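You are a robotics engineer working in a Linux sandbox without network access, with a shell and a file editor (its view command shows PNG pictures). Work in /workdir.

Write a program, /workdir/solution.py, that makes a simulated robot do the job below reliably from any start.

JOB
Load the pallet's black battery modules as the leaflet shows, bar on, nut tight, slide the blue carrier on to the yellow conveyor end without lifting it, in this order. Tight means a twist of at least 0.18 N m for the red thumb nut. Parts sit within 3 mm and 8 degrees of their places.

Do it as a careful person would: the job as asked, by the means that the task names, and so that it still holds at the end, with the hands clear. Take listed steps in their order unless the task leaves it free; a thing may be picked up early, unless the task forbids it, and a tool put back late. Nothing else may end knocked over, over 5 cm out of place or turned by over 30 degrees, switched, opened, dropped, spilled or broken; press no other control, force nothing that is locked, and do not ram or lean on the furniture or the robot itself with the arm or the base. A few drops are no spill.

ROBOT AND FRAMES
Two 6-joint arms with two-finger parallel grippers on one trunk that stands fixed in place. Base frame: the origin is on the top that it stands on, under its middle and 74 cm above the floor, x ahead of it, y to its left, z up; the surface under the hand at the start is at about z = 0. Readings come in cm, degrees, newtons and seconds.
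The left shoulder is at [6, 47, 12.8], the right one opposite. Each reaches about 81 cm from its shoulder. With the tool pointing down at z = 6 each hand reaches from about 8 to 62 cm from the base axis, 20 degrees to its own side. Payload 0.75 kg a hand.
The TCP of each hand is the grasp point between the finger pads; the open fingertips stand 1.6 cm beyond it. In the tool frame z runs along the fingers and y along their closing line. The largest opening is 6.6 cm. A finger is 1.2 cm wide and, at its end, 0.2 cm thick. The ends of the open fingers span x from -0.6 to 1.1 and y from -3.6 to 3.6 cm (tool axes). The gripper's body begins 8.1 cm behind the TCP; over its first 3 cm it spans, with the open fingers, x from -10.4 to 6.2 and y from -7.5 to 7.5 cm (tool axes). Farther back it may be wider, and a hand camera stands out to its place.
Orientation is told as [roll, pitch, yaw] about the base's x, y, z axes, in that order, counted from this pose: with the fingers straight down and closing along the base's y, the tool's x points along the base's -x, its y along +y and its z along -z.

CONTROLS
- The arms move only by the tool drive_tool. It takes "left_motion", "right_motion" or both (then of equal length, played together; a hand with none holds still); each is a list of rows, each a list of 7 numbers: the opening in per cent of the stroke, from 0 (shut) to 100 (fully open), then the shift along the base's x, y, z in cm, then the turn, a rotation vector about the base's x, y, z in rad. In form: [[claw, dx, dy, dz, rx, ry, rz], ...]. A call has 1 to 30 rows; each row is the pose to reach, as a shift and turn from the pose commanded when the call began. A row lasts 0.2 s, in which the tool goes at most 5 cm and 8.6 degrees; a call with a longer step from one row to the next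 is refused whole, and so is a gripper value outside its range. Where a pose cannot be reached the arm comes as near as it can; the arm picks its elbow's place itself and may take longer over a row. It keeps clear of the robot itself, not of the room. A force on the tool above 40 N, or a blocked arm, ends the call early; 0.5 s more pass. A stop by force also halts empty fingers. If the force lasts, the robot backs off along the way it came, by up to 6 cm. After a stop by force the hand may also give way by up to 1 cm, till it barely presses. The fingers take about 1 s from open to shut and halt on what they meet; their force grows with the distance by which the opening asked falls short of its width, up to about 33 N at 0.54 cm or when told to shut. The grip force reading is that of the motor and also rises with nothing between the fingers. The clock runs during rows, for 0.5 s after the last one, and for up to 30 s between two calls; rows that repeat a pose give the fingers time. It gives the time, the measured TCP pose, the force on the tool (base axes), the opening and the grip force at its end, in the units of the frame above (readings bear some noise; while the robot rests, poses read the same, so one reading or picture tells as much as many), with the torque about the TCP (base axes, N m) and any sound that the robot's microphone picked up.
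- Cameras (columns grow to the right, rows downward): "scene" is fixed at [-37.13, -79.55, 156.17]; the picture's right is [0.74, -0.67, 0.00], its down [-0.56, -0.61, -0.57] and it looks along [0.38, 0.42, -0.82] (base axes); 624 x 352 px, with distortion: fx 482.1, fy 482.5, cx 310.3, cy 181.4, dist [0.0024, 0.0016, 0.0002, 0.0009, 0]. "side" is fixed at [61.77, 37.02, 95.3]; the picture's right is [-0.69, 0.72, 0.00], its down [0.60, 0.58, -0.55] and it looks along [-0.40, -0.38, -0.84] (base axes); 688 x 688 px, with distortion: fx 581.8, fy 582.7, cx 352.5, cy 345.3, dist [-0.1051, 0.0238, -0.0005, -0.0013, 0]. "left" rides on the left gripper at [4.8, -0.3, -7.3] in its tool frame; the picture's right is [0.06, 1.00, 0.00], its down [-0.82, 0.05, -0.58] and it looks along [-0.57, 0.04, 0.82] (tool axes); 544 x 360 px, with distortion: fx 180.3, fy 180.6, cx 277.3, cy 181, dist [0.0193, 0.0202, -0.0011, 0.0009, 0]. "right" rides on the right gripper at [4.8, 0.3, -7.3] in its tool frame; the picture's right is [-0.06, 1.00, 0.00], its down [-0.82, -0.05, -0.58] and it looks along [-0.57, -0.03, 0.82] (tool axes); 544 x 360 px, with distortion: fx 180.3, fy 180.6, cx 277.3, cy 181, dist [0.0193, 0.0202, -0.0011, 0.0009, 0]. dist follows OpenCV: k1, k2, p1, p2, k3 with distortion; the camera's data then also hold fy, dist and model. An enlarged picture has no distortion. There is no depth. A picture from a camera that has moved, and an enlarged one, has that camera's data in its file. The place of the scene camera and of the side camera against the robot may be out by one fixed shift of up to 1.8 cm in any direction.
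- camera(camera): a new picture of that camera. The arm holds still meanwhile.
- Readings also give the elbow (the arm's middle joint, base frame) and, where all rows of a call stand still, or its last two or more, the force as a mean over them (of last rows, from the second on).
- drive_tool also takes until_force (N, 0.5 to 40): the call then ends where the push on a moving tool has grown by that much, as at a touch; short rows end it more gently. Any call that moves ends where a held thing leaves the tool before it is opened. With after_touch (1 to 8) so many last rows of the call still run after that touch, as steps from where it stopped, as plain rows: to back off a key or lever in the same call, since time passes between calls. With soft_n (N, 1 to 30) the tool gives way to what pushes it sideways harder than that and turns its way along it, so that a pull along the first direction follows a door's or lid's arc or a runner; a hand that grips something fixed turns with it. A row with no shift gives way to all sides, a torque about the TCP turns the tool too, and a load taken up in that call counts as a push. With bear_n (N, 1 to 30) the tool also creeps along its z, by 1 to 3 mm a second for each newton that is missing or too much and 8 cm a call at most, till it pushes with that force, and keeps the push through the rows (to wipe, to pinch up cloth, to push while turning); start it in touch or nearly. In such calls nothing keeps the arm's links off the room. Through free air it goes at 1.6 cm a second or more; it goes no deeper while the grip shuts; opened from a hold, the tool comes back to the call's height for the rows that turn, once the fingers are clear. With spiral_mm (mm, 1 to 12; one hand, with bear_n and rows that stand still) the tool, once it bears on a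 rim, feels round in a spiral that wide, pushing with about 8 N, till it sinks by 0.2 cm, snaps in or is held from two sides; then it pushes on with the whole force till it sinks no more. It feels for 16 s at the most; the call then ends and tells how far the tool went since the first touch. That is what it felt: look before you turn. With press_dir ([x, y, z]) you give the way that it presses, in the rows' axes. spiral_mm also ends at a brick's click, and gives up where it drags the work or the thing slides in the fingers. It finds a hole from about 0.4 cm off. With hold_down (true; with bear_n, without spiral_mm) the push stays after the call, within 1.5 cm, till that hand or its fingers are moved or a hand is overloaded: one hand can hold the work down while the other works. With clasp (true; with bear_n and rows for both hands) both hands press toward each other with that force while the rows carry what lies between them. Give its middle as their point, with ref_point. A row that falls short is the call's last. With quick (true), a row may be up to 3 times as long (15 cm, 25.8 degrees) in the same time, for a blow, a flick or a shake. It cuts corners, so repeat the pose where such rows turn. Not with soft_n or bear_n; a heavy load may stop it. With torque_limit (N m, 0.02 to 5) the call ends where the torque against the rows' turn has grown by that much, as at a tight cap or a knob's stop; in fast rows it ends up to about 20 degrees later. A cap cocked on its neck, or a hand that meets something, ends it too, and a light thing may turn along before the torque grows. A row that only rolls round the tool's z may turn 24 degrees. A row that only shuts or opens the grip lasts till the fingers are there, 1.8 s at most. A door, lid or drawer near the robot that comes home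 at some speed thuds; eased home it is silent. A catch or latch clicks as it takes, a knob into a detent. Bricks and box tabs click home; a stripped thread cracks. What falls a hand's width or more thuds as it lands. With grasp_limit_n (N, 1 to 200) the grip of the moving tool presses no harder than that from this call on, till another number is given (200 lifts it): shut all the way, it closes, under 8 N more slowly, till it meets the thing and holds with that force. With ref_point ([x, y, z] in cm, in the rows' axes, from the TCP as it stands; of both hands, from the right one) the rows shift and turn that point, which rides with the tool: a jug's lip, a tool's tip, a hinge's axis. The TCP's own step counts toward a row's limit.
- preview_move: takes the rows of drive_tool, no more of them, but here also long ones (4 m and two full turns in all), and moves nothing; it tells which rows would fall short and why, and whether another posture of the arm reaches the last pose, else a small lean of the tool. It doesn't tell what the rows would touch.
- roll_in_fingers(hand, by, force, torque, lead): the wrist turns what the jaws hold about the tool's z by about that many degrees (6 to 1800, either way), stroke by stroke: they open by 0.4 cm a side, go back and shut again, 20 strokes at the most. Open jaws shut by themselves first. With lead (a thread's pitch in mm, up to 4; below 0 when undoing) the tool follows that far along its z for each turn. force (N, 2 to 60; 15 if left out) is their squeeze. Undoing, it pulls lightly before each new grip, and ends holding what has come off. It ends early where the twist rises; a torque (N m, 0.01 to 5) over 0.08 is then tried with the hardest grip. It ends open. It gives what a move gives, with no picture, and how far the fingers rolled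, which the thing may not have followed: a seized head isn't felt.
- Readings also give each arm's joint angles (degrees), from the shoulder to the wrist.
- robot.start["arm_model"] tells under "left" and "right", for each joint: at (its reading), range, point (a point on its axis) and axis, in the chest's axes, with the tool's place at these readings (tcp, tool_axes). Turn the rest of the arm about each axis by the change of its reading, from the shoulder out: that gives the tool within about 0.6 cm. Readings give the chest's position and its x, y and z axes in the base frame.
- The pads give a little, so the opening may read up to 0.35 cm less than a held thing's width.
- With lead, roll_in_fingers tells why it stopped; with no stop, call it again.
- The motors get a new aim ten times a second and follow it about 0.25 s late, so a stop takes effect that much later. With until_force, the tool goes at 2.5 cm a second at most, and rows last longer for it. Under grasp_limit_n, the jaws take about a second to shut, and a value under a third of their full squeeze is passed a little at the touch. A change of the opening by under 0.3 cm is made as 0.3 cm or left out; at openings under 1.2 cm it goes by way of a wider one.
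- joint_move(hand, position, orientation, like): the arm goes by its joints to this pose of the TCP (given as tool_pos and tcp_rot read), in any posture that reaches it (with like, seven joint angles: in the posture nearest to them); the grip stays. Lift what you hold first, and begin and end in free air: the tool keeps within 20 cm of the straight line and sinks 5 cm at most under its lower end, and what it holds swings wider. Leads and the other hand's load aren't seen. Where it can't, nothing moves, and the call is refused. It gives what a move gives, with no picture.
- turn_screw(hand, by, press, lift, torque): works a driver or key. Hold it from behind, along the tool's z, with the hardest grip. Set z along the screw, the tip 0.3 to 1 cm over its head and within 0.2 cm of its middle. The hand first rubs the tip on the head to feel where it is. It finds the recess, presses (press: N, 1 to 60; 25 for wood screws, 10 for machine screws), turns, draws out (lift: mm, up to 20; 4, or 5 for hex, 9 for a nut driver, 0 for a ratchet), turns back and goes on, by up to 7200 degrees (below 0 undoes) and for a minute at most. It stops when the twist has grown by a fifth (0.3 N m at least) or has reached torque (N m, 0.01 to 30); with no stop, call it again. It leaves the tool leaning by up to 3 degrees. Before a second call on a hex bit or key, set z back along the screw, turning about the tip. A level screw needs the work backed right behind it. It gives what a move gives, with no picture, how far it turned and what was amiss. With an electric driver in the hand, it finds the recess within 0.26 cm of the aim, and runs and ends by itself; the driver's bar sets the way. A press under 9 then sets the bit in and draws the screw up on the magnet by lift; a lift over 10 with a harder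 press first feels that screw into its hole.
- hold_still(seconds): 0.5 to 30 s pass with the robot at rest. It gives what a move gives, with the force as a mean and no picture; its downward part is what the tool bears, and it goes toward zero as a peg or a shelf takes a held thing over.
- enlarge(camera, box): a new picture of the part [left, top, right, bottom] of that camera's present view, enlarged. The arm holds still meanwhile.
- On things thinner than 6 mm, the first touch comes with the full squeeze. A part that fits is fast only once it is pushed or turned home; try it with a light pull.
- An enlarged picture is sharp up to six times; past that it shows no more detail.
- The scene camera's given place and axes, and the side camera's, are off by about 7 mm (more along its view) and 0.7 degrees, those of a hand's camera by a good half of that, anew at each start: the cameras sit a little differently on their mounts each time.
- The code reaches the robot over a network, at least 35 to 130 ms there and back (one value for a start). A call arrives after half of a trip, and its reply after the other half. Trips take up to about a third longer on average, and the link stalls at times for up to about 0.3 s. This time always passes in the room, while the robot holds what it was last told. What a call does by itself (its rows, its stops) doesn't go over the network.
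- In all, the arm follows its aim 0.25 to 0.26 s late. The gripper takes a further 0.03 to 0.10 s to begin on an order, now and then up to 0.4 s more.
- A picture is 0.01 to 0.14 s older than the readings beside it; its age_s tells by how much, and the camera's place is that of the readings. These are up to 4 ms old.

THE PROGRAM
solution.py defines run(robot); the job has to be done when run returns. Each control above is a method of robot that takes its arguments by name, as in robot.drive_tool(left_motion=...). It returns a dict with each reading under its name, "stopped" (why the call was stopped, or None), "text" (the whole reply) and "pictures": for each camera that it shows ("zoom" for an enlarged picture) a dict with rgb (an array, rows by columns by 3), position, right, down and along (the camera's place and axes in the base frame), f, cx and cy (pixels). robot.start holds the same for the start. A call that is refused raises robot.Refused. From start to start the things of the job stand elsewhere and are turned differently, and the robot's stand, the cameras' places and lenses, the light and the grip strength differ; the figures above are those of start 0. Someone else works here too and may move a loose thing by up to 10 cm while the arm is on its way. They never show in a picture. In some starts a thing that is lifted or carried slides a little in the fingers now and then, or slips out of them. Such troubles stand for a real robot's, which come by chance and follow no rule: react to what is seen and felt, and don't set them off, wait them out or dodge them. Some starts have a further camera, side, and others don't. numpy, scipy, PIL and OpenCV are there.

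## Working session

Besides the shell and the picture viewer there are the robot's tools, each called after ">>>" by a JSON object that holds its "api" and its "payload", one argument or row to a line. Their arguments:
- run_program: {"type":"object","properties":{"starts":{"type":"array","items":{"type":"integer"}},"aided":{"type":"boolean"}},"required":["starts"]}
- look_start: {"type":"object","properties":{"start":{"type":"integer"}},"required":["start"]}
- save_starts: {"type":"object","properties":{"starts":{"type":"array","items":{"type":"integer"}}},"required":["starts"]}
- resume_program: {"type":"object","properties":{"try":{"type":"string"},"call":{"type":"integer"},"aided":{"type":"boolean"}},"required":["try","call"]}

Start 0 reads:
t: 0.0
left_tool_pos: [29.84, 19.18, 29.41]
left_tcp_rot: [0.4, 0.4, 0.0]
left_ft_force: [0.0, 0.0, 0.4]
left_torque: [0.0, -0.02, 0.02]
left_grip_width: 6.59
left_finger_force: 0.0
left_joint angles: [49.4, 3.3, 0.0, 73.3, 0.0, 104.0, 49.4]
left_elbow: [11.0, 41.19, 42.4]
right_tool_pos: [33.2, -12.45, 25.56]
right_tcp_rot: [-0.5, 0.4, 0.1]
right_ft_force: [-0.6, 0.6, -0.4]
right_torque: [-0.01, -0.02, 0.01]
right_grip_width: 6.59
right_finger_force: 0.0
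right_joint angles: [51.8, 17.8, 0.0, 60.7, 0.0, 102.2, 51.6]
right_elbow: [15.19, -35.31, 39.61]
chest position: [-0.04, 0.0, 12.81]
chest axes: [[1.0, -0.0002, 0.0], [0.0002, 1.0, 0.0], [0.0, 0.0, 1.0]]
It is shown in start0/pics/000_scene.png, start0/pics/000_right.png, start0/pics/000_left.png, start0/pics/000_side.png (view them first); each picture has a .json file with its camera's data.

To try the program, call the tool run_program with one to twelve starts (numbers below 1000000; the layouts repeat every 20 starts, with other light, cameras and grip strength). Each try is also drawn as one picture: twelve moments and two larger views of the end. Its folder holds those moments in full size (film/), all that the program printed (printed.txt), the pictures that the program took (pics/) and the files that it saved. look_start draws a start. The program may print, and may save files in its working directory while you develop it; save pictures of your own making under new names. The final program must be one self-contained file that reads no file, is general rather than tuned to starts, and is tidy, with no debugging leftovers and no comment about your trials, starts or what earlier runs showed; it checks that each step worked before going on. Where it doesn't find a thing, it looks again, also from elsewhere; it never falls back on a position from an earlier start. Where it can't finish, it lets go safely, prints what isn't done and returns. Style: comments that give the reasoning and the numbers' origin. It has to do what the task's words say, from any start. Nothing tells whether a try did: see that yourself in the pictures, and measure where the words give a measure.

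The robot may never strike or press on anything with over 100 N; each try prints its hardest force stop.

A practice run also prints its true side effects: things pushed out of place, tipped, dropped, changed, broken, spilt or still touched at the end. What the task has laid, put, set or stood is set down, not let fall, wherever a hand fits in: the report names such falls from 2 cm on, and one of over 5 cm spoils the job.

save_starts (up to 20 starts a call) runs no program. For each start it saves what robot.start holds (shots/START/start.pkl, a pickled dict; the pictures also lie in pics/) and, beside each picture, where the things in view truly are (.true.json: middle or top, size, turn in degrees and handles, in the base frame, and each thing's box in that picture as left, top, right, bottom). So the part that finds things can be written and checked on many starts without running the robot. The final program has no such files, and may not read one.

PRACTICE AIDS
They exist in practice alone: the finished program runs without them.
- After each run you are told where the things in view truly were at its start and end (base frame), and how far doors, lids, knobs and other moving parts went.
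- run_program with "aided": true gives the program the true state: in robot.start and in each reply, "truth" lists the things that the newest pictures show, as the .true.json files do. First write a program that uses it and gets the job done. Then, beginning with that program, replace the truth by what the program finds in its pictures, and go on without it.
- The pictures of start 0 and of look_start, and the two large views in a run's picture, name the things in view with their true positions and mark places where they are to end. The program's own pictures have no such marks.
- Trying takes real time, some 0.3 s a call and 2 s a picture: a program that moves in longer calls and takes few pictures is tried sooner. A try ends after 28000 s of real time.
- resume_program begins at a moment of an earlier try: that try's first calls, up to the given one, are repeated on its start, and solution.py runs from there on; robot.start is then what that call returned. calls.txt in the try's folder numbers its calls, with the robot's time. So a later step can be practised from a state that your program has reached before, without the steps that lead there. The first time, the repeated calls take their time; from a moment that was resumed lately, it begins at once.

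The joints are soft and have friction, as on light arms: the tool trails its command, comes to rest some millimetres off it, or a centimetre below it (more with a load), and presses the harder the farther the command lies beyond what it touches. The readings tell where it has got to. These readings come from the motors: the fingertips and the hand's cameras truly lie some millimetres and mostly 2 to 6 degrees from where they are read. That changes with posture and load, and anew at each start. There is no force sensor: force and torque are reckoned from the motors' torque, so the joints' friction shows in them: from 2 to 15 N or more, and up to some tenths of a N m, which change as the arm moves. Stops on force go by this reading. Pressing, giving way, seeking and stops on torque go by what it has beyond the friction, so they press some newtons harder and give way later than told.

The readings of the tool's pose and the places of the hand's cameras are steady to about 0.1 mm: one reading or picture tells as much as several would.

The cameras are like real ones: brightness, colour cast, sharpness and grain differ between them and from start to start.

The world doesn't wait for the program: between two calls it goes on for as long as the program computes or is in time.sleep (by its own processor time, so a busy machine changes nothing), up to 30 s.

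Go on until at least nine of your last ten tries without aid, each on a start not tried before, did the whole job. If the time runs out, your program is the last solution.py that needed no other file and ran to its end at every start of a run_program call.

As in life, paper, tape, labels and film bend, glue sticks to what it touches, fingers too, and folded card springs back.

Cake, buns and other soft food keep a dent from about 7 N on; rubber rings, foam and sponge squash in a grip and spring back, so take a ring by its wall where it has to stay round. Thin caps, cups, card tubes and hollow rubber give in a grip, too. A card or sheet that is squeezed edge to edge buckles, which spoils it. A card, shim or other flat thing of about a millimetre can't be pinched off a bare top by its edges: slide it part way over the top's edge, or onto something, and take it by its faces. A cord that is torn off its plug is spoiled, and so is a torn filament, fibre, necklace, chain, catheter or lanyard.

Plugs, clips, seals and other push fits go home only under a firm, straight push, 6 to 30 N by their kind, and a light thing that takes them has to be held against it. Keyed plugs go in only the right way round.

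```bash
cd /workdir; ls -laR . | head -50; cat start0/pics/*.json; nproc; free -g; python3 -c "import cv2, scipy, numpy; print(cv2.__version__, scipy.__version__, numpy.__version__)"
```

```text
.:
total 16
drwxr-xr-x  4 agent agent 4096 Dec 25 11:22 .
drwxr-xr-x 22 root  root  4096 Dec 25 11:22 ..
drwxr-xr-x  2 agent agent 4096 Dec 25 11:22 pics
drwxr-xr-x  3 agent agent 4096 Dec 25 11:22 start0

./pics:
total 8
drwxr-xr-x 2 agent agent 4096 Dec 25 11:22 .
drwxr-xr-x 4 agent agent 4096 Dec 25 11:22 ..

./start0:
total 12
drwxr-xr-x 3 agent agent 4096 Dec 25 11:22 .
drwxr-xr-x 4 agent agent 4096 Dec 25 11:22 ..
drwxr-xr-x 2 agent agent 4096 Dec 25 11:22 pics

./start0/pics:
total 1648
drwxr-xr-x 2 agent agent   4096 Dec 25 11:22 .
drwxr-xr-x 3 agent agent   4096 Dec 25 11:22 ..
-rw-r--r-- 1 agent agent    273 Jan  1  1970 000_left.json
-rw-r--r-- 1 agent agent 277856 Jan  1  1970 000_left.png
-rw-r--r-- 1 agent agent    276 Jan  1  1970 000_right.json
-rw-r--r-- 1 agent agent 289482 Jan  1  1970 000_right.png
-rw-r--r-- 1 agent agent    275 Jan  1  1970 000_scene.json
-rw-r--r-- 1 agent agent 357676 Jan  1  1970 000_scene.png
-rw-r--r-- 1 agent agent    274 Jan  1  1970 000_side.json
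-rw-r--r-- 1 agent agent 731320 Jan  1  1970 000_side.png
{"position": [25.11, 18.89, 36.69], "right": [-0.0593, 0.9982, 0.0107], "down": [0.8201, 0.0426, 0.5706], "along": [0.5691, 0.0426, -0.8212], "f": 180.3, "cx": 277.3, "cy": 181.0, "fy": 180.6, "dist": [0.0193, 0.0202, -0.0011, 0.0009, 0], "model": "radial", "age_s": 0.107}{"position": [28.41, -12.14, 32.94], "right": [0.0579, 0.9983, -0.0073], "down": [0.8208, -0.0434, 0.5696], "along": [0.5684, -0.0389, -0.8219], "f": 180.3, "cx": 277.3, "cy": 181.0, "fy": 180.6, "dist": [0.0193, 0.0202, -0.0011, 0.0009, 0], "model": "radial", "age_s": 0.135}{"position": [-37.13, -79.55, 156.17], "right": [0.7385, -0.6743, 0.0], "down": [-0.5561, -0.6091, -0.5654], "along": [0.3813, 0.4176, -0.8248], "f": 482.1, "cx": 310.3, "cy": 181.4, "fy": 482.5, "dist": [0.0024, 0.0016, 0.0002, 0.0009, 0], "model": "radial", "age_s": 0.133}{"position": [61.77, 37.02, 95.3], "right": [-0.6921, 0.7218, 0.0], "down": [0.6036, 0.5787, -0.5485], "along": [-0.3959, -0.3796, -0.8362], "f": 581.8, "cx": 352.5, "cy": 345.3, "fy": 582.7, "dist": [-0.1051, 0.0238, -0.0005, -0.0013, 0], "model": "radial", "age_s": 0.127}2
               total        used        free      shared  buff/cache   available
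Mem:               3           0           3           0           0           3
Swap:              0           0           0
4.12.0 1.16.1 2.3.5
```

View /workdir/start0/pics/000_scene.png

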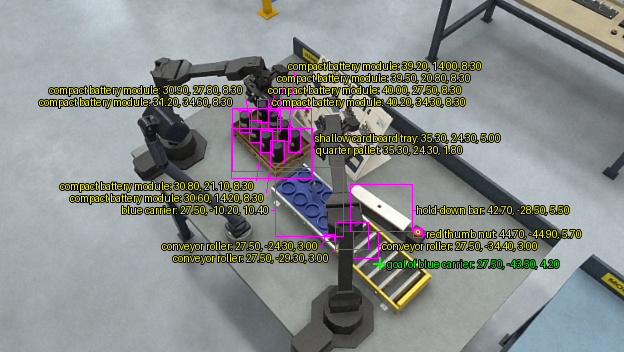

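View /workdir/start0/pics/000_side.png

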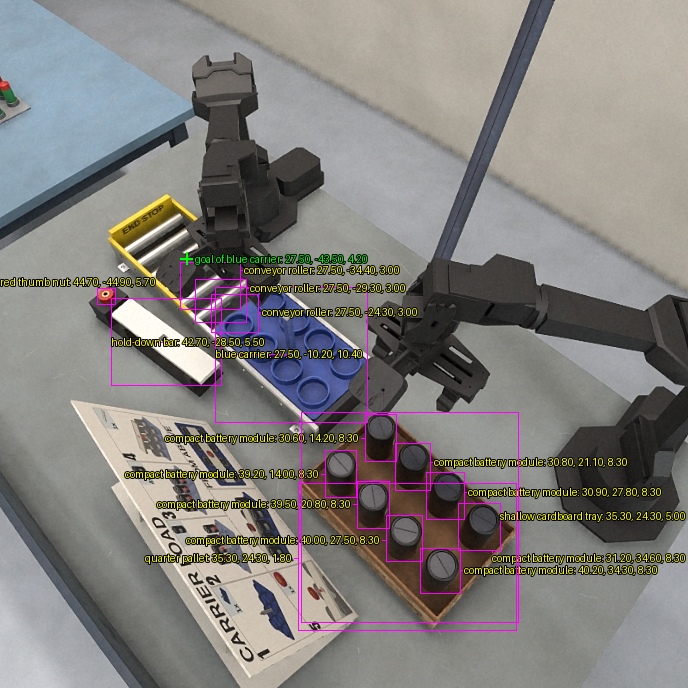

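View /workdir/start0/pics/000_left.png

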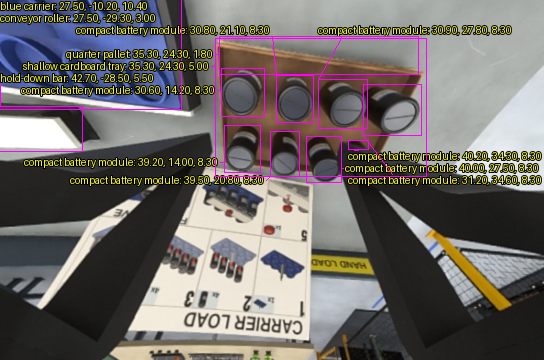

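View /workdir/start0/pics/000_right.png

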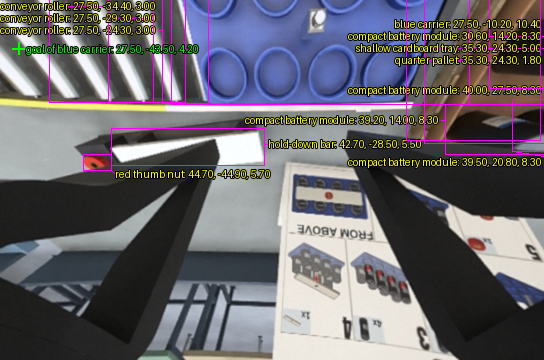

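>>> {"api": "save_starts", "payload": {
  "starts": [0,1,2,3,4,5,6,7,8,9,10,11,12,13,14,15,16,17,18,19]
}}

```text
shots/0: start.pkl, pics/000_scene.true.json, pics/000_right.true.json, pics/000_left.true.json, pics/000_side.true.json
shots/1: start.pkl, pics/000_scene.true.json, pics/000_right.true.json, pics/000_left.true.json, pics/000_side.true.json
shots/2: start.pkl, pics/000_scene.true.json, pics/000_right.true.json, pics/000_left.true.json, pics/000_side.true.json
shots/3: start.pkl, pics/000_scene.true.json, pics/000_right.true.json, pics/000_left.true.json, pics/000_side.true.json
shots/4: start.pkl, pics/000_scene.true.json, pics/000_right.true.json, pics/000_left.true.json, pics/000_side.true.json
shots/5: start.pkl, pics/000_scene.true.json, pics/000_right.true.json, pics/000_left.true.json, pics/000_side.true.json
shots/6: start.pkl, pics/000_scene.true.json, pics/000_right.true.json, pics/000_left.true.json, pics/000_side.true.json
shots/7: start.pkl, pics/000_scene.true.json, pics/000_right.true.json, pics/000_left.true.json, pics/000_side.true.json
shots/8: start.pkl, pics/000_scene.true.json, pics/000_right.true.json, pics/000_left.true.json, pics/000_side.true.json
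shots/9: start.pkl, pics/000_scene.true.json, pics/000_right.true.json, pics/000_left.true.json, pics/000_side.true.json
shots/10: start.pkl, pics/000_scene.true.json, pics/000_right.true.json, pics/000_left.true.json, pics/000_side.true.json
shots/11: start.pkl, pics/000_scene.true.json, pics/000_right.true.json, pics/000_left.true.json, pics/000_side.true.json
shots/12: start.pkl, pics/000_scene.true.json, pics/000_right.true.json, pics/000_left.true.json, pics/000_side.true.json
shots/13: start.pkl, pics/000_scene.true.json, pics/000_right.true.json, pics/000_left.true.json, pics/000_side.true.json
shots/14: start.pkl, pics/000_scene.true.json, pics/000_right.true.json, pics/000_left.true.json, pics/000_side.true.json
shots/15: start.pkl, pics/000_scene.true.json, pics/000_right.true.json, pics/000_left.true.json, pics/000_side.true.json
shots/16: start.pkl, pics/000_scene.true.json, pics/000_right.true.json, pics/000_left.true.json, pics/000_side.true.json
shots/17: start.pkl, pics/000_scene.true.json, pics/000_right.true.json, pics/000_left.true.json, pics/000_side.true.json
shots/18: start.pkl, pics/000_scene.true.json, pics/000_right.true.json, pics/000_left.true.json, pics/000_side.true.json
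shots/19: start.pkl, pics/000_scene.true.json, pics/000_right.true.json, pics/000_left.true.json, pics/000_side.true.json
```

```bash
cd /workdir; ls -R shots/0 shots/1; cat shots/0/pics/000_scene.true.json; echo; cat shots/0/pics/000_side.true.json; python3 -c "
import pickle
s=pickle.load(open('shots/0/start.pkl','rb'))
for k,v in s.items():
    if k=='pictures':
        for c,p in v.items(): print(c,{a:(b if a!='rgb' else b.shape) for a,b in p.items()})
    else: print(k,repr(v))
"
```

```text
shots/0:
pics
start.pkl

shots/0/pics:
000_left.json
000_left.png
000_left.true.json
000_right.json
000_right.png
000_right.true.json
000_scene.json
000_scene.png
000_scene.true.json
000_side.json
000_side.png
000_side.true.json

shots/1:
pics
start.pkl

shots/1/pics:
000_left.json
000_left.png
000_left.true.json
000_right.json
000_right.png
000_right.true.json
000_scene.json
000_scene.png
000_scene.true.json
000_side.json
000_side.png
000_side.true.json
{"time_s": 0.0, "things": [{"name": "compact battery module", "centre": [40.2, 34.3, 8.3], "size": [4.6, 4.6, 8.6], "yaw": -109.0, "tilt": 0, "foot_top_z": [4.0, 12.6], "box": [257, 99, 268, 122]}, {"name": "compact battery module", "centre": [40.0, 27.5, 8.3], "size": [4.6, 4.6, 8.6], "yaw": -60.0, "tilt": 0, "foot_top_z": [4.0, 12.6], "box": [268, 110, 280, 131]}, {"name": "compact battery module", "centre": [39.5, 20.8, 8.3], "size": [4.6, 4.6, 8.6], "yaw": -128.0, "tilt": 0, "foot_top_z": [4.0, 12.6], "box": [277, 119, 290, 141]}, {"name": "compact battery module", "centre": [39.2, 14.0, 8.3], "size": [4.6, 4.6, 8.6], "yaw": -95.0, "tilt": 0, "foot_top_z": [4.0, 12.6], "box": [288, 129, 300, 152]}, {"name": "compact battery module", "centre": [31.2, 34.6, 8.3], "size": [4.6, 4.6, 8.6], "yaw": -78.0, "tilt": 0, "foot_top_z":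 [4.0, 12.6], "box": [239, 110, 251, 132]}, {"name": "compact battery module", "centre": [30.9, 27.8, 8.3], "size": [4.6, 4.6, 8.6], "yaw": -87.0, "tilt": 0, "foot_top_z": [4.0, 12.6], "box": [249, 120, 261, 142]}, {"name": "compact battery module", "centre": [30.8, 21.1, 8.3], "size": [4.6, 4.6, 8.6], "yaw": -109.0, "tilt": 0, "foot_top_z": [4.0, 12.6], "box": [260, 130, 272, 152]}, {"name": "compact battery module", "centre": [30.6, 14.2, 8.3], "size": [4.6, 4.6, 8.6], "yaw": -119.0, "tilt": 0, "foot_top_z": [4.0, 12.6], "box": [270, 140, 284, 163]}, {"name": "hold-down bar", "centre": [42.7, -28.5, 5.5], "size": [24.4, 5.0, 1.0], "yaw": -83.0, "tilt": 0, "foot_top_z": [5.0, 6.0], "box": [350, 184, 412, 231]}, {"name": "red thumb nut", "centre": [44.7, -44.9, 5.7], "size": [3.0, 3.0, 1.4], "yaw": -83.0, "tilt": 0, "foot_top_z": [5.0, 6.4], "box": [413, 228, 422, 237]}, {"name": "blue carrier", "centre": [27.5, -10.2, 10.4], "size": [27.0, 15.0, 12.3], "yaw": -90.0, "tilt": 0, "foot_top_z": [4.2, 16.5], "box": [275, 167, 343, 236]}, {"name": "conveyor roller", "centre": [27.5, -24.3, 3.0], "moves": "turns", "axis": [1.0, 0.0, 0.0], "pivot": [27.5, -24.3, 3.0], "now": 0.0, "shut_open": [0.0, 360.0], "box": [324, 234, 334, 241]}, {"name": "shallow cardboard tray", "centre": [35.3, 24.3, 5.0], "size": [29.0, 18.4, 2.8], "yaw": -92.0, "tilt": 0, "foot_top_z": [3.6, 6.4], "box": [232, 108, 311, 171]}, {"name": "quarter pallet", "centre": [35.3, 24.3, 1.8], "size": [29.6, 19.0, 3.6], "yaw": -92.0, "tilt": 0, "foot_top_z": [0.0, 3.6], "box": [231, 128, 312, 178]}, {"name": "conveyor roller", "centre": [27.5, -29.3, 3.0], "moves": "turns", "axis": [1.0, 0.0, 0.0], "pivot": [27.5, -29.3, 3.0], "now": 0.0, "shut_open": [0.0, 360.0], "box": [335, 222, 368, 249]}, {"name": "conveyor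 roller", "centre": [27.5, -34.4, 3.0], "moves": "turns", "axis": [1.0, 0.0, 0.0], "pivot": [27.5, -34.4, 3.0], "now": 0.0, "shut_open": [0.0, 360.0], "box": [353, 231, 378, 258]}]}
{"time_s": 0.0, "things": [{"name": "compact battery module", "centre": [40.2, 34.3, 8.3], "size": [4.6, 4.6, 8.6], "yaw": -109.0, "tilt": 0, "foot_top_z": [4.0, 12.6], "box": [420, 548, 460, 593]}, {"name": "compact battery module", "centre": [40.0, 27.5, 8.3], "size": [4.6, 4.6, 8.6], "yaw": -60.0, "tilt": 0, "foot_top_z": [4.0, 12.6], "box": [386, 515, 422, 561]}, {"name": "compact battery module", "centre": [39.5, 20.8, 8.3], "size": [4.6, 4.6, 8.6], "yaw": -128.0, "tilt": 0, "foot_top_z": [4.0, 12.6], "box": [357, 481, 389, 528]}, {"name": "compact battery module", "centre": [39.2, 14.0, 8.3], "size": [4.6, 4.6, 8.6], "yaw": -95.0, "tilt": 0, "foot_top_z": [4.0, 12.6], "box": [325, 450, 356, 497]}, {"name": "compact battery module", "centre": [31.2, 34.6, 8.3], "size": [4.6, 4.6, 8.6], "yaw": -78.0, "tilt": 0, "foot_top_z": [4.0, 12.6], "box": [458, 503, 500, 550]}, {"name": "compact battery module", "centre": [30.9, 27.8, 8.3], "size": [4.6, 4.6, 8.6], "yaw": -87.0, "tilt": 0, "foot_top_z": [4.0, 12.6], "box": [426, 472, 464, 519]}, {"name": "compact battery module", "centre": [30.8, 21.1, 8.3], "size": [4.6, 4.6, 8.6], "yaw": -109.0, "tilt": 0, "foot_top_z": [4.0, 12.6], "box": [395, 443, 430, 490]}, {"name": "compact battery module", "centre": [30.6, 14.2, 8.3], "size": [4.6, 4.6, 8.6], "yaw": -119.0, "tilt": 0, "foot_top_z": [4.0, 12.6], "box": [365, 414, 396, 461]}, {"name": "hold-down bar", "centre": [42.7, -28.5, 5.5], "size": [24.4, 5.0, 1.0], "yaw": -83.0, "tilt": 0, "foot_top_z": [5.0, 6.0], "box": [111, 298, 221, 385]}, {"name": "red thumb nut", "centre": [44.7, -44.9, 5.7], "size":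 [3.0, 3.0, 1.4], "yaw": -83.0, "tilt": 0, "foot_top_z": [5.0, 6.4], "box": [97, 288, 115, 304]}, {"name": "blue carrier", "centre": [27.5, -10.2, 10.4], "size": [27.0, 15.0, 12.3], "yaw": -90.0, "tilt": 0, "foot_top_z": [4.2, 16.5], "box": [215, 287, 367, 422]}, {"name": "conveyor roller", "centre": [27.5, -24.3, 3.0], "moves": "turns", "axis": [1.0, 0.0, 0.0], "pivot": [27.5, -24.3, 3.0], "now": 0.0, "shut_open": [0.0, 360.0], "box": [211, 294, 258, 332]}, {"name": "shallow cardboard tray", "centre": [35.3, 24.3, 5.0], "size": [29.0, 18.4, 2.8], "yaw": -92.0, "tilt": 0, "foot_top_z": [3.6, 6.4], "box": [301, 412, 518, 622]}, {"name": "quarter pallet", "centre": [35.3, 24.3, 1.8], "size": [29.6, 19.0, 3.6], "yaw": -92.0, "tilt": 0, "foot_top_z": [0.0, 3.6], "box": [298, 483, 516, 630]}, {"name": "conveyor roller", "centre": [27.5, -29.3, 3.0], "moves": "turns", "axis": [1.0, 0.0, 0.0], "pivot": [27.5, -29.3, 3.0], "now": 0.0, "shut_open": [0.0, 360.0], "box": [195, 279, 246, 322]}, {"name": "conveyor roller", "centre": [27.5, -34.4, 3.0], "moves": "turns", "axis": [1.0, 0.0, 0.0], "pivot": [27.5, -34.4, 3.0], "now": 0.0, "shut_open": [0.0, 360.0], "box": [180, 262, 240, 309]}]}stopped None
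text 't: 0.0\nleft_tool_pos: [29.84, 19.18, 29.41]\nleft_tcp_rot: [0.4, 0.4, 0.0]\nleft_ft_force: [0.0, 0.0, 0.4]\nleft_torque: [0.0, -0.02, 0.02]\nleft_grip_width: 6.59\nleft_finger_force: 0.0\nleft_joint angles: [49.4, 3.3, 0.0, 73.3, 0.0, 104.0, 49.4]\nleft_elbow: [11.0, 41.19, 42.4]\nright_tool_pos: [33.2, -12.45, 25.56]\nright_tcp_rot: [-0.5, 0.4, 0.1]\nright_ft_force: [-0.6, 0.6, -0.4]\nright_torque: [-0.01, -0.02, 0.01]\nright_grip_width: 6.59\nright_finger_force: 0.0\nright_joint angles: [51.8, 17.8, 0.0, 60.7, 0.0, 102.2, 51.6]\nright_elbow: [15.19, -35.31, 39.61]\nchest position: [-0.04, 0.0, 12.81]\nchest axes: [[1.0, -0.0002, 0.0], [0.0002, 1.0, 0.0], [0.0, 0.0, 1.0]]'
t 0.0
left_tool_pos [29.84, 19.18, 29.41]
left_tcp_rot [0.4, 0.4, 0.0]
left_ft_force [0.0, 0.0, 0.4]
left_torque [0.0, -0.02, 0.02]
left_grip_width 6.59
left_finger_force 0.0
left_joint angles [49.4, 3.3, 0.0, 73.3, 0.0, 104.0, 49.4]
left_elbow [11.0, 41.19, 42.4]
right_tool_pos [33.2, -12.45, 25.56]
right_tcp_rot [-0.5, 0.4, 0.1]
right_ft_force [-0.6, 0.6, -0.4]
right_torque [-0.01, -0.02, 0.01]
right_grip_width 6.59
right_finger_force 0.0
right_joint angles [51.8, 17.8, 0.0, 60.7, 0.0, 102.2, 51.6]
right_elbow [15.19, -35.31, 39.61]
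chest position [-0.04, 0.0, 12.81]
chest axes [[1.0, -0.0002, 0.0], [0.0002, 1.0, 0.0], [0.0, 0.0, 1.0]]
scene {'position': array([-37.13, -79.55, 156.17]), 'right': array([ 0.7385, -0.6743,  0.    ]), 'down': array([-0.5561, -0.6091, -0.5654]), 'along': array([ 0.3813,  0.4176, -0.8248]), 'f': 482.1, 'cx': 310.3, 'cy': 181.4, 'fy': 482.5, 'dist': array([0.0024, 0.0016, 0.0002, 0.0009, 0.    ]), 'model': 'radial', 'age_s': 0.133, 'rgb': (352, 624, 3)}
right {'position': array([ 28.41, -12.14,  32.94]), 'right': array([ 0.0579,  0.9983, -0.0073]), 'down': array([ 0.8208, -0.0434,  0.5696]), 'along': array([ 0.5684, -0.0389, -0.8219]), 'f': 180.3, 'cx': 277.3, 'cy': 181.0, 'fy': 180.6, 'dist': array([ 0.0193,  0.0202, -0.0011,  0.0009,  0.    ]), 'model': 'radial', 'age_s': 0.135, 'rgb': (360, 544, 3)}
left {'position': array([25.11, 18.89, 36.69]), 'right': array([-0.0593,  0.9982,  0.0107]), 'down': array([0.8201, 0.0426, 0.5706]), 'along': array([ 0.5691,  0.0426, -0.8212]), 'f': 180.3, 'cx': 277.3, 'cy': 181.0, 'fy': 180.6, 'dist': array([ 0.0193,  0.0202, -0.0011,  0.0009,  0.    ]), 'model': 'radial', 'age_s': 0.107, 'rgb': (360, 544, 3)}
side {'position': array([61.77, 37.02, 95.3 ]), 'right': array([-0.6921,  0.7218,  0.    ]), 'down': array([ 0.6036,  0.5787, -0.5485]), 'along': array([-0.3959, -0.3796, -0.8362]), 'f': 581.8, 'cx': 352.5, 'cy': 345.3, 'fy': 582.7, 'dist': array([-0.1051,  0.0238, -0.0005, -0.0013,  0.    ]), 'model': 'radial', 'age_s': 0.127, 'rgb': (688, 688, 3)}
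arm_model {'left': {'at': [49.4, 3.28, 0.0, 73.3, 0.02, 104.03, 49.37], 'range': [[-175.0, 175.0], [-104.0, 70.0], [0.0, 0.0], [2.0, 178.0], [-175.0, 175.0], [-105.0, 126.0], [-175.0, 175.0]], 'point': [[6.0, 47.0, -4.8], [6.0, 47.0, 0.0], [6.0, 47.0, 0.0], [10.99, 41.18, 29.61], [23.65, 26.41, 34.26], [29.98, 19.03, 36.58], [29.9, 19.11, 26.1]], 'axis': [[0.0, 0.0, -1.0], [0.7593, 0.6508, 0.0], [0.0, 0.0, 0.0], [0.7593, 0.6508, 0.0], [-0.633, 0.7385, -0.2321], [0.7593, 0.6507, -0.0003], [0.0071, -0.0078, 0.9999]], 'slides': [False, False, False, False, False, False, False], 'tcp': [29.84, 19.18, 16.6], 'tool_axes': [[-1.0, -0.0002, 0.0063], [-0.0002, 1.0, 0.0078], [-0.0063, 0.0078, -1.0]]}, 'right': {'at': [51.82, 17.77, 0.0, 60.68, 0.02, 102.23, 51.64], 'range': [[-175.0, 175.0], [-104.0, 70.0], [0.0, 0.0], [2.0, 178.0], [-175.0, 175.0], [-105.0, 126.0], [-175.0, 175.0]], 'point': [[6.0, -47.0, -4.8], [6.0, -47.0, 0.0], [6.0, -47.0, 0.0], [15.17, -35.34, 26.75], [27.28, -19.94, 30.76], [33.33, -12.24, 32.76], [33.25, -12.33, 22.28]], 'axis': [[0.0, 0.0, 1.0], [-0.7861, 0.6181, 0.0], [0.0, 0.0, 0.0], [-0.7861, 0.6181, 0.0], [0.6056, 0.7702, 0.2001], [-0.7861, 0.6181, 0.0004], [-0.0077, -0.0091, -0.9999]], 'slides': [False, False, False, False, False, False, False], 'tcp': [33.19, -12.42, 12.78], 'tool_axes': [[-1.0, -0.0024, 0.0069], [-0.0025, 1.0, -0.0091], [-0.0069, -0.0091, -0.9999]]}}
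```

```bash
cd /workdir; cat > tools_summary.py <<'E'
import json,pickle,glob,sys
for i in range(20):
    s=pickle.load(open(f'shots/{i}/start.pkl','rb'))
    th={}
    for f in glob.glob(f'shots/{i}/pics/*.true.json'):
        for t in json.load(open(f))['things']:
            th[(t['name'],tuple(t['centre']))]=t
    print('==',i,list(s['pictures']),s['left_tool_pos'],s['right_tool_pos'],s['chest position'], s['arm_model']['left']['point'][1],s['arm_model']['right']['point'][1], s['pictures']['scene']['position'], s['pictures'].get('side',{}).get('position'))
    mods=[]
    for (n,c),t in sorted(th.items()):
        if 'module' in n: mods.append((c[0],c[1],t['size'][0],t['foot_top_z']))
        elif 'roller' in n: pass
        else: print('   ',n,c,t.get('size'),t.get('yaw'),t.get('foot_top_z'))
    print('    mods',[(m[0],m[1]) for m in mods],set((m[2],tuple(m[3])) for m in mods))
    print('    rollers',[c for (n,c) in sorted(th) if 'roller' in n])
E
python3 tools_summary.py
```

```text
== 0 ['scene', 'right', 'left', 'side'] [29.84, 19.18, 29.41] [33.2, -12.45, 25.56] [-0.04, 0.0, 12.81] [6.0, 47.0, 0.0] [6.0, -47.0, 0.0] [-37.13 -79.55 156.17] [61.77 37.02 95.3 ]
    blue carrier (27.5, -10.2, 10.4) [27.0, 15.0, 12.3] -90.0 [4.2, 16.5]
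    hold-down bar (42.7, -28.5, 5.5) [24.4, 5.0, 1.0] -83.0 [5.0, 6.0]
    quarter pallet (35.3, 24.3, 1.8) [29.6, 19.0, 3.6] -92.0 [0.0, 3.6]
    red thumb nut (44.7, -44.9, 5.7) [3.0, 3.0, 1.4] -83.0 [5.0, 6.4]
    shallow cardboard tray (35.3, 24.3, 5.0) [29.0, 18.4, 2.8] -92.0 [3.6, 6.4]
    mods [(30.6, 14.2), (30.8, 21.1), (30.9, 27.8), (31.2, 34.6), (39.2, 14.0), (39.5, 20.8), (40.0, 27.5), (40.2, 34.3)] {(4.6, (4.0, 12.6))}
    rollers [(27.5, -34.4, 3.0), (27.5, -29.3, 3.0), (27.5, -24.3, 3.0)]
== 1 ['scene', 'right', 'left', 'side'] [33.92, 10.39, 25.6] [33.28, -12.03, 25.55] [0.0, -0.02, 12.8] [6.0, 47.0, 0.0] [6.0, -47.0, 0.0] [-18.87 -72.39  80.1 ] [ 87.94 -57.84  79.91]
    blue carrier (32.5, -15.2, 10.4) [27.0, 15.0, 12.3] -90.0 [4.2, 16.5]
    hold-down bar (46.5, -39.4, 5.5) [24.4, 5.0, 1.0] -85.0 [5.0, 6.0]
    loading leaflet (63.4, -15.2, 13.3) [42.0, 19.3, 26.5] -89.0 [0.0, 26.5]
    quarter pallet (30.0, 21.2, 1.8) [29.6, 19.0, 3.6] -87.0 [0.0, 3.6]
    red thumb nut (47.9, -55.9, 5.7) [3.0, 3.0, 1.4] -85.0 [5.0, 6.4]
    shallow cardboard tray (30.0, 21.2, 5.0) [29.0, 18.4, 2.8] -87.0 [3.6, 6.4]
    mods [(25.0, 31.1), (25.2, 24.3), (25.7, 17.6), (26.1, 10.7), (34.0, 31.6), (34.4, 18.1), (34.4, 24.8), (34.7, 11.2)] {(4.6, (4.0, 12.6))}
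    rollers [(32.5, -34.3, 3.0), (32.5, -29.3, 3.0)]
== 2 ['scene', 'right', 'left', 'side'] [33.63, 11.29, 25.56] [31.26, -16.68, 25.62] [-0.0, 0.01, 12.8] [6.0, 47.0, 0.0] [6.0, -47.0, 0.0] [-24.6  -82.42 113.69] [107.51 -68.31 104.68]
    blue carrier (32.5, -15.2, 10.4) [27.0, 15.0, 12.3] -90.0 [4.2, 16.5]
    hold-down bar (49.8, -35.8, 5.5) [24.4, 5.0, 1.0] -97.0 [5.0, 6.0]
    quarter pallet (23.2, 20.2, 1.8) [29.6, 19.0, 3.6] -79.0 [0.0, 3.6]
    red thumb nut (47.6, -52.2, 5.7) [3.0, 3.0, 1.4] -97.0 [5.0, 6.4]
    shallow cardboard tray (23.2, 20.2, 5.0) [29.0, 18.4, 2.8] -79.0 [3.6, 6.4]
    mods [(16.8, 29.3), (18.0, 22.6), (19.5, 16.1), (20.8, 9.3), (25.6, 31.1), (27.0, 24.4), (28.0, 17.8), (29.3, 11.0)] {(4.6, (4.0, 12.6))}
    rollers [(32.5, -39.4, 3.0), (32.5, -34.3, 3.0), (32.5, -29.3, 3.0)]
== 3 ['scene', 'right', 'left', 'side'] [36.7, 38.26, 31.01] [30.05, -47.0, 32.65] [0.0, 0.0, 12.79] [6.0, 47.0, 0.0] [6.0, -47.0, 0.0] [-10.62 -42.52  95.49] [-41.82 -76.53 154.59]
    blue carrier (27.5, -0.2, 10.4) [27.0, 15.0, 12.3] -90.0 [4.2, 16.5]
    hold-down bar (44.7, -27.3, 5.5) [24.4, 5.0, 1.0] -90.0 [5.0, 6.0]
    quarter pallet (33.2, 33.3, 1.8) [29.6, 19.0, 3.6] -113.0 [0.0, 3.6]
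    red thumb nut (44.8, -43.8, 5.7) [3.0, 3.0, 1.4] -90.0 [5.0, 6.4]
    shallow cardboard tray (33.2, 33.3, 5.0) [29.0, 18.4, 2.8] -113.0 [3.6, 6.4]
    mods [(25.2, 25.6), (27.8, 31.9), (30.3, 38.2), (33.0, 44.4), (33.2, 22.3), (35.9, 28.6), (38.8, 34.7), (41.3, 40.9)] {(4.6, (4.0, 12.6))}
    rollers [(27.5, -44.6, 3.0), (27.5, -39.5, 3.0), (27.5, -34.5, 3.0)]
== 4 ['scene', 'right', 'left', 'side'] [33.48, 11.78, 25.58] [32.17, -14.86, 25.69] [0.0, -0.02, 12.79] [6.0, 47.0, 0.0] [6.0, -47.0, 0.0] [ -5.71 -78.23 127.81] [ 57.72  57.48 127.82]
    blue carrier (32.5, -15.2, 10.4) [27.0, 15.0, 12.3] -90.0 [4.2, 16.5]
    hold-down bar (48.4, -36.6, 5.5) [24.4, 5.0, 1.0] -93.0 [5.0, 6.0]
    quarter pallet (22.8, 20.2, 1.8) [29.6, 19.0, 3.6] -67.0 [0.0, 3.6]
    red thumb nut (47.4, -53.0, 5.7) [3.0, 3.0, 1.4] -93.0 [5.0, 6.4]
    shallow cardboard tray (22.8, 20.2, 5.0) [29.0, 18.4, 2.8] -67.0 [3.6, 6.4]
    mods [(14.7, 27.8), (17.2, 21.5), (20.0, 15.4), (22.6, 9.0), (23.0, 31.3), (25.7, 25.1), (28.0, 18.7), (30.6, 12.4)] {(4.6, (4.0, 12.6))}
    rollers [(32.5, -39.4, 3.0), (32.5, -34.3, 3.0), (32.5, -29.3, 3.0)]
== 5 ['scene', 'right', 'left', 'side'] [26.57, 11.68, 29.78] [31.09, -16.9, 25.69] [0.02, 0.02, 12.79] [6.0, 47.0, 0.0] [6.0, -47.0, 0.0] [ -70.21 -118.16  106.25] [118.74  36.5   97.95]
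    blue carrier (32.5, -15.2, 10.4) [27.0, 15.0, 12.3] -90.0 [4.2, 16.5]
    hold-down bar (48.4, -31.0, 5.5) [24.4, 5.0, 1.0] -80.0 [5.0, 6.0]
    quarter pallet (21.1, 17.8, 1.8) [29.6, 19.0, 3.6] -79.0 [0.0, 3.6]
    red thumb nut (51.3, -47.2, 5.7) [3.0, 3.0, 1.4] -80.0 [5.0, 6.4]
    shallow cardboard tray (21.1, 17.8, 5.0) [29.0, 18.4, 2.8] -79.0 [3.6, 6.4]
    mods [(14.9, 26.9), (16.0, 20.2), (17.4, 13.7), (18.7, 6.9), (23.7, 28.6), (25.0, 21.9), (26.0, 15.3), (27.1, 8.5)] {(4.6, (4.0, 12.6))}
    rollers [(32.5, -39.4, 3.0), (32.5, -34.3, 3.0), (32.5, -29.3, 3.0)]
== 6 ['scene', 'right', 'left', 'side'] [32.06, 40.53, 25.78] [30.06, -47.0, 32.63] [-0.01, -0.0, 12.81] [6.0, 47.0, 0.0] [6.0, -47.0, 0.0] [-17.97 -55.82 125.31] [ -63.03 -108.97  106.59]
    blue carrier (32.5, 4.8, 10.4) [27.0, 15.0, 12.3] -90.0 [4.2, 16.5]
    hold-down bar (48.6, -13.5, 5.5) [24.4, 5.0, 1.0] -99.0 [5.0, 6.0]
    quarter pallet (32.6, 36.7, 1.8) [29.6, 19.0, 3.6] -93.0 [0.0, 3.6]
    red thumb nut (46.1, -29.8, 5.7) [3.0, 3.0, 1.4] -99.0 [5.0, 6.4]
    shallow cardboard tray (32.6, 36.7, 5.0) [29.0, 18.4, 2.8] -93.0 [3.6, 6.4]
    mods [(27.6, 26.7), (28.0, 33.6), (28.2, 40.3), (28.7, 47.1), (36.2, 26.3), (36.7, 33.1), (37.4, 39.8), (37.7, 46.6)] {(4.6, (4.0, 12.6))}
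    rollers [(32.5, -39.6, 3.0), (32.5, -34.5, 3.0), (32.5, -29.5, 3.0)]
== 7 ['scene', 'right', 'left', 'side'] [29.99, 18.93, 25.74] [33.46, -11.57, 25.54] [-0.02, -0.01, 12.83] [6.0, 47.0, 0.0] [6.0, -47.0, 0.0] [74.17 58.23 68.37] [ -94.61 -146.77  131.97]
    blue carrier (27.5, -10.2, 10.4) [27.0, 15.0, 12.3] -90.0 [4.2, 16.5]
    hold-down bar (41.7, -24.6, 5.5) [24.4, 5.0, 1.0] -90.0 [5.0, 6.0]
    quarter pallet (20.8, 22.4, 1.8) [29.6, 19.0, 3.6] -76.0 [0.0, 3.6]
    red thumb nut (41.8, -41.1, 5.7) [3.0, 3.0, 1.4] -90.0 [5.0, 6.4]
    shallow cardboard tray (20.8, 22.4, 5.0) [29.0, 18.4, 2.8] -76.0 [3.6, 6.4]
    mods [(14.0, 31.1), (15.5, 24.5), (17.3, 18.0), (19.0, 11.4), (22.7, 33.3), (24.4, 26.8), (25.8, 20.2), (27.4, 13.5)] {(4.6, (4.0, 12.6))}
    rollers [(27.5, -34.4, 3.0), (27.5, -29.3, 3.0), (27.5, -24.3, 3.0)]
== 8 ['scene', 'right', 'left', 'side'] [32.68, 13.72, 25.56] [30.49, -18.06, 25.72] [0.02, -0.02, 12.81] [6.0, 47.0, 0.0] [6.0, -47.0, 0.0] [46.27 60.01 85.65] [  8.49 116.27 135.08]
    blue carrier (32.5, -15.2, 10.4) [27.0, 15.0, 12.3] -90.0 [4.2, 16.5]
    hold-down bar (48.8, -42.1, 5.5) [24.4, 5.0, 1.0] -93.0 [5.0, 6.0]
    quarter pallet (28.6, 21.5, 1.8) [29.6, 19.0, 3.6] -104.0 [0.0, 3.6]
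    red thumb nut (48.0, -58.6, 5.7) [3.0, 3.0, 1.4] -93.0 [5.0, 6.4]
    shallow cardboard tray (28.6, 21.5, 5.0) [29.0, 18.4, 2.8] -104.0 [3.6, 6.4]
    mods [(21.8, 12.6), (23.5, 19.3), (25.0, 25.9), (26.7, 32.4), (30.2, 10.6), (31.9, 17.2), (33.8, 23.6), (35.4, 30.2)] {(4.6, (4.0, 12.6))}
    rollers [(32.5, -39.4, 3.0), (32.5, -34.3, 3.0), (32.5, -29.3, 3.0)]
== 9 ['scene', 'right', 'left', 'side'] [36.82, 38.25, 28.67] [39.65, -46.99, 28.19] [0.0, 0.01, 12.82] [6.0, 47.0, 0.0] [6.0, -47.0, 0.0] [-20.09 -38.04  95.64] [-54.53 -69.66 154.28]
    blue carrier (27.5, -0.2, 10.4) [27.0, 15.0, 12.3] -90.0 [4.2, 16.5]
    hold-down bar (41.8, -18.4, 5.5) [24.4, 5.0, 1.0] -80.0 [5.0, 6.0]
    quarter pallet (29.7, 37.2, 1.8) [29.6, 19.0, 3.6] -93.0 [0.0, 3.6]
    red thumb nut (44.6, -34.7, 5.7) [3.0, 3.0, 1.4] -80.0 [5.0, 6.4]
    shallow cardboard tray (29.7, 37.2, 5.0) [29.0, 18.4, 2.8] -93.0 [3.6, 6.4]
    mods [(24.8, 27.2), (25.1, 34.1), (25.3, 40.9), (25.7, 47.6), (33.4, 26.9), (33.8, 33.7), (34.4, 40.4), (34.7, 47.2)] {(4.6, (4.0, 12.6))}
    rollers [(27.5, -44.6, 3.0), (27.5, -39.5, 3.0), (27.5, -34.5, 3.0)]
== 10 ['scene', 'right', 'left', 'side'] [25.74, 33.03, 35.03] [30.04, -47.0, 32.58] [-0.01, -0.0, 12.81] [6.0, 47.0, 0.0] [6.0, -47.0, 0.0] [ -29.94 -117.21  121.92] [ 55.84 -69.6   76.6 ]
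    blue carrier (32.5, 4.8, 10.4) [27.0, 15.0, 12.3] -90.0 [4.2, 16.5]
    hold-down bar (46.3, -7.7, 5.5) [24.4, 5.0, 1.0] -84.0 [5.0, 6.0]
    quarter pallet (33.9, 40.0, 1.8) [29.6, 19.0, 3.6] -94.0 [0.0, 3.6]
    red thumb nut (48.0, -24.1, 5.7) [3.0, 3.0, 1.4] -84.0 [5.0, 6.4]
    shallow cardboard tray (33.9, 40.0, 5.0) [29.0, 18.4, 2.8] -94.0 [3.6, 6.4]
    mods [(28.8, 30.1), (29.3, 36.9), (29.6, 43.7), (30.2, 50.4), (37.4, 29.5), (38.0, 36.4), (38.7, 43.1), (39.1, 49.8)] {(4.6, (4.0, 12.6))}
    rollers [(32.5, -39.6, 3.0), (32.5, -34.5, 3.0), (32.5, -29.5, 3.0)]
== 11 ['scene', 'right', 'left', 'side'] [33.19, 34.94, 30.76] [28.95, -2.06, 25.43] [-0.0, 0.01, 12.81] [6.0, 47.0, 0.0] [6.0, -47.0, 0.0] [-10.99 -80.78 113.45] [ 88.25 -25.68  88.69]
    blue carrier (27.5, -0.2, 10.4) [27.0, 15.0, 12.3] -90.0 [4.2, 16.5]
    hold-down bar (40.2, -26.9, 5.5) [24.4, 5.0, 1.0] -88.0 [5.0, 6.0]
    quarter pallet (33.0, 36.6, 1.8) [29.6, 19.0, 3.6] -98.0 [0.0, 3.6]
    red thumb nut (40.9, -43.4, 5.7) [3.0, 3.0, 1.4] -88.0 [5.0, 6.4]
    shallow cardboard tray (33.0, 36.6, 5.0) [29.0, 18.4, 2.8] -98.0 [3.6, 6.4]
    mods [(27.1, 27.1), (28.1, 33.9), (28.9, 40.6), (30.0, 47.3), (35.7, 25.9), (36.7, 32.7), (38.0, 39.3), (38.9, 46.0)] {(4.6, (4.0, 12.6))}
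    rollers [(27.5, -24.4, 3.0), (27.5, -19.3, 3.0), (27.5, -14.3, 3.0)]
== 12 ['scene', 'right', 'left', 'side'] [32.84, 13.45, 25.61] [32.87, -13.23, 25.56] [-0.0, 0.01, 12.77] [6.0, 47.0, 0.0] [6.0, -47.0, 0.0] [ 95.34 -34.13  87.22] [-29.21  48.93  69.45]
    blue carrier (32.5, -10.2, 10.4) [27.0, 15.0, 12.3] -90.0 [4.2, 16.5]
    hold-down bar (49.8, -37.9, 5.5) [24.4, 5.0, 1.0] -99.0 [5.0, 6.0]
    quarter pallet (32.4, 25.3, 1.8) [29.6, 19.0, 3.6] -82.0 [0.0, 3.6]
    red thumb nut (47.2, -54.1, 5.7) [3.0, 3.0, 1.4] -99.0 [5.0, 6.4]
    shallow cardboard tray (32.4, 25.3, 5.0) [29.0, 18.4, 2.8] -82.0 [3.6, 6.4]
    mods [(26.5, 34.7), (27.4, 27.9), (28.5, 21.3), (29.6, 14.5), (35.4, 36.0), (36.4, 29.3), (37.2, 22.6), (38.1, 15.8)] {(4.6, (4.0, 12.6))}
    rollers [(32.5, -34.4, 3.0), (32.5, -29.3, 3.0), (32.5, -24.3, 3.0)]
== 13 ['scene', 'right', 'left', 'side'] [34.42, 23.8, 25.73] [28.35, -6.32, 29.17] [-0.01, 0.01, 12.81] [6.0, 47.0, 0.0] [6.0, -47.0, 0.0] [ 59.11 -70.83  77.34] [-20.99  64.72 119.43]
    blue carrier (32.5, -5.2, 10.4) [27.0, 15.0, 12.3] -90.0 [4.2, 16.5]
    hold-down bar (46.5, -18.3, 5.5) [24.4, 5.0, 1.0] -94.0 [5.0, 6.0]
    quarter pallet (41.0, 31.0, 1.8) [29.6, 19.0, 3.6] -69.0 [0.0, 3.6]
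    red thumb nut (45.4, -34.7, 5.7) [3.0, 3.0, 1.4] -94.0 [5.0, 6.4]
    shallow cardboard tray (41.0, 31.0, 5.0) [29.0, 18.4, 2.8] -69.0 [3.6, 6.4]
    mods [(33.1, 38.9), (35.4, 32.5), (38.0, 26.3), (40.6, 19.9), (41.4, 42.2), (44.0, 35.9), (46.2, 29.5), (48.6, 23.1)] {(4.6, (4.0, 12.6))}
    rollers [(32.5, -29.4, 3.0), (32.5, -24.3, 3.0), (32.5, -19.3, 3.0)]
== 14 ['scene', 'right', 'left', 'side'] [33.92, 10.29, 25.54] [26.98, -10.62, 28.34] [0.01, -0.01, 12.81] [6.0, 47.0, 0.0] [6.0, -47.0, 0.0] [-76.69 -93.28 116.78] [-16.85 -90.71 103.82]
    blue carrier (27.5, -15.2, 10.4) [27.0, 15.0, 12.3] -90.0 [4.2, 16.5]
    hold-down bar (46.3, -29.9, 5.5) [24.4, 5.0, 1.0] -96.0 [5.0, 6.0]
    quarter pallet (29.1, 20.4, 1.8) [29.6, 19.0, 3.6] -113.0 [0.0, 3.6]
    red thumb nut (44.7, -46.3, 5.7) [3.0, 3.0, 1.4] -96.0 [5.0, 6.4]
    shallow cardboard tray (29.1, 20.4, 5.0) [29.0, 18.4, 2.8] -113.0 [3.6, 6.4]
    mods [(20.9, 12.8), (23.7, 19.1), (26.2, 25.3), (28.9, 9.4), (29.0, 31.5), (31.7, 15.6), (34.6, 21.7), (37.2, 28.0)] {(4.6, (4.0, 12.6))}
    rollers [(27.5, -39.4, 3.0), (27.5, -34.3, 3.0), (27.5, -29.3, 3.0)]
== 15 ['scene', 'right', 'left', 'side'] [33.06, 12.86, 25.58] [33.09, -12.68, 27.67] [-0.0, -0.01, 12.8] [6.0, 47.0, 0.0] [6.0, -47.0, 0.0] [-16.62 -45.16  97.13] [-48.25 -76.42 157.52]
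    blue carrier (27.5, -15.2, 10.4) [27.0, 15.0, 12.3] -90.0 [4.2, 16.5]
    hold-down bar (43.0, -29.4, 5.5) [24.4, 5.0, 1.0] -89.0 [5.0, 6.0]
    loading leaflet (62.0, -14.0, 13.3) [42.0, 19.3, 26.5] -101.0 [0.0, 26.5]
    quarter pallet (18.9, 20.6, 1.8) [29.6, 19.0, 3.6] -75.0 [0.0, 3.6]
    red thumb nut (43.3, -45.9, 5.7) [3.0, 3.0, 1.4] -89.0 [5.0, 6.4]
    shallow cardboard tray (18.9, 20.6, 5.0) [29.0, 18.4, 2.8] -75.0 [3.6, 6.4]
    mods [(12.0, 29.3), (13.6, 22.7), (15.5, 16.2), (17.2, 9.6), (20.7, 31.6), (22.5, 25.0), (23.9, 18.4), (25.5, 11.8)] {(4.6, (4.0, 12.6))}
    rollers [(27.5, -34.3, 3.0), (27.5, -29.3, 3.0)]
== 16 ['scene', 'right', 'left', 'side'] [28.13, 7.15, 27.97] [32.94, -13.13, 25.57] [0.01, 0.01, 12.8] [6.0, 47.0, 0.0] [6.0, -47.0, 0.0] [ -13.09 -103.9   109.45] [ 97.03 -42.28  80.59]
    blue carrier (32.5, -15.2, 10.4) [27.0, 15.0, 12.3] -90.0 [4.2, 16.5]
    hold-down bar (48.9, -40.3, 5.5) [24.4, 5.0, 1.0] -89.0 [5.0, 6.0]
    quarter pallet (23.3, 20.7, 1.8) [29.6, 19.0, 3.6] -103.0 [0.0, 3.6]
    red thumb nut (49.2, -56.8, 5.7) [3.0, 3.0, 1.4] -89.0 [5.0, 6.4]
    shallow cardboard tray (23.3, 20.7, 5.0) [29.0, 18.4, 2.8] -103.0 [3.6, 6.4]
    mods [(16.8, 11.7), (18.3, 18.4), (19.6, 25.0), (21.1, 31.6), (25.2, 9.8), (26.8, 16.5), (28.5, 23.0), (29.9, 29.7)] {(4.6, (4.0, 12.6))}
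    rollers [(32.5, -39.4, 3.0), (32.5, -34.3, 3.0), (32.5, -29.3, 3.0)]
== 17 ['scene', 'right', 'left', 'side'] [33.04, 12.9, 25.58] [31.32, -16.65, 29.26] [0.01, -0.0, 12.79] [6.0, 47.0, 0.0] [6.0, -47.0, 0.0] [   7.32 -101.97  103.39] [ -54.65 -128.63  101.56]
    blue carrier (32.5, -15.2, 10.4) [27.0, 15.0, 12.3] -90.0 [4.2, 16.5]
    hold-down bar (47.4, -29.3, 5.5) [24.4, 5.0, 1.0] -86.0 [5.0, 6.0]
    quarter pallet (20.0, 19.5, 1.8) [29.6, 19.0, 3.6] -100.0 [0.0, 3.6]
    red thumb nut (48.5, -45.8, 5.7) [3.0, 3.0, 1.4] -86.0 [5.0, 6.4]
    shallow cardboard tray (20.0, 19.5, 5.0) [29.0, 18.4, 2.8] -100.0 [3.6, 6.4]
    mods [(13.9, 10.1), (15.0, 16.9), (16.0, 23.6), (17.3, 30.2), (22.4, 8.7), (23.6, 15.5), (25.0, 22.0), (26.1, 28.7)] {(4.6, (4.0, 12.6))}
    rollers [(32.5, -39.4, 3.0), (32.5, -34.3, 3.0), (32.5, -29.3, 3.0)]
== 18 ['scene', 'right', 'left', 'side'] [33.31, 12.08, 25.54] [26.79, -11.07, 28.57] [-0.0, 0.01, 12.8] [6.0, 47.0, 0.0] [6.0, -47.0, 0.0] [-34.6  -85.73 152.74] [ -5.55 -50.19  93.44]
    blue carrier (32.5, -15.2, 10.4) [27.0, 15.0, 12.3] -90.0 [4.2, 16.5]
    hold-down bar (48.6, -31.2, 5.5) [24.4, 5.0, 1.0] -100.0 [5.0, 6.0]
    quarter pallet (30.9, 22.2, 1.8) [29.6, 19.0, 3.6] -86.0 [0.0, 3.6]
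    red thumb nut (45.7, -47.4, 5.7) [3.0, 3.0, 1.4] -100.0 [5.0, 6.4]
    shallow cardboard tray (30.9, 22.2, 5.0) [29.0, 18.4, 2.8] -86.0 [3.6, 6.4]
    mods [(25.7, 32.1), (26.1, 25.3), (26.6, 18.6), (27.1, 11.7), (34.7, 32.7), (35.2, 25.9), (35.3, 19.2), (35.7, 12.4)] {(4.6, (4.0, 12.6))}
    rollers [(32.5, -39.4, 3.0), (32.5, -34.3, 3.0), (32.5, -29.3, 3.0)]
== 19 ['scene', 'right', 'left', 'side'] [27.32, 76.6, 24.52] [34.75, -6.94, 25.48] [-0.0, 0.0, 12.81] [6.0, 47.0, 0.0] [6.0, -47.0, 0.0] [ -4.75 -55.99 132.34] [ 15.54  79.73 104.89]
    bar rest (49.1, -20.9, 2.5) [30.0, 6.4, 5.0] -87.0 [0.0, 5.0]
    blue carrier (32.5, -5.2, 10.4) [27.0, 15.0, 12.3] -90.0 [4.2, 16.5]
    hold-down bar (48.9, -16.9, 5.5) [24.4, 5.0, 1.0] -87.0 [5.0, 6.0]
    red thumb nut (49.8, -33.4, 5.7) [3.0, 3.0, 1.4] -87.0 [5.0, 6.4]
    mods [(40.0, 17.1), (40.5, 24.0), (40.8, 30.7), (41.4, 37.5), (48.6, 16.6), (49.2, 23.4), (49.9, 30.1), (50.3, 36.9)] {(4.6, (4.0, 12.6))}
    rollers [(32.5, -34.4, 3.0), (32.5, -29.4, 3.0), (32.5, -24.3, 3.0), (32.5, -19.3, 3.0)]
```

```bash
cd /workdir; mkdir -p v; python3 -c "
from PIL import Image
import os
for cam,name,cols in (('scene','scene',3),):
  for part in range(2):
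    ims=[Image.open(f'shots/{i}/pics/000_{cam}.png') for i in range(part*10,part*10+10)]
    w,h=624,352
    W=Image.new('RGB',(w*3,h*4))
    for k,im in enumerate(ims): W.paste(im,((k%3)*w,(k//3)*h))
    W.save(f'v/{name}{part}.png')
"
```

```text
(no output)
```

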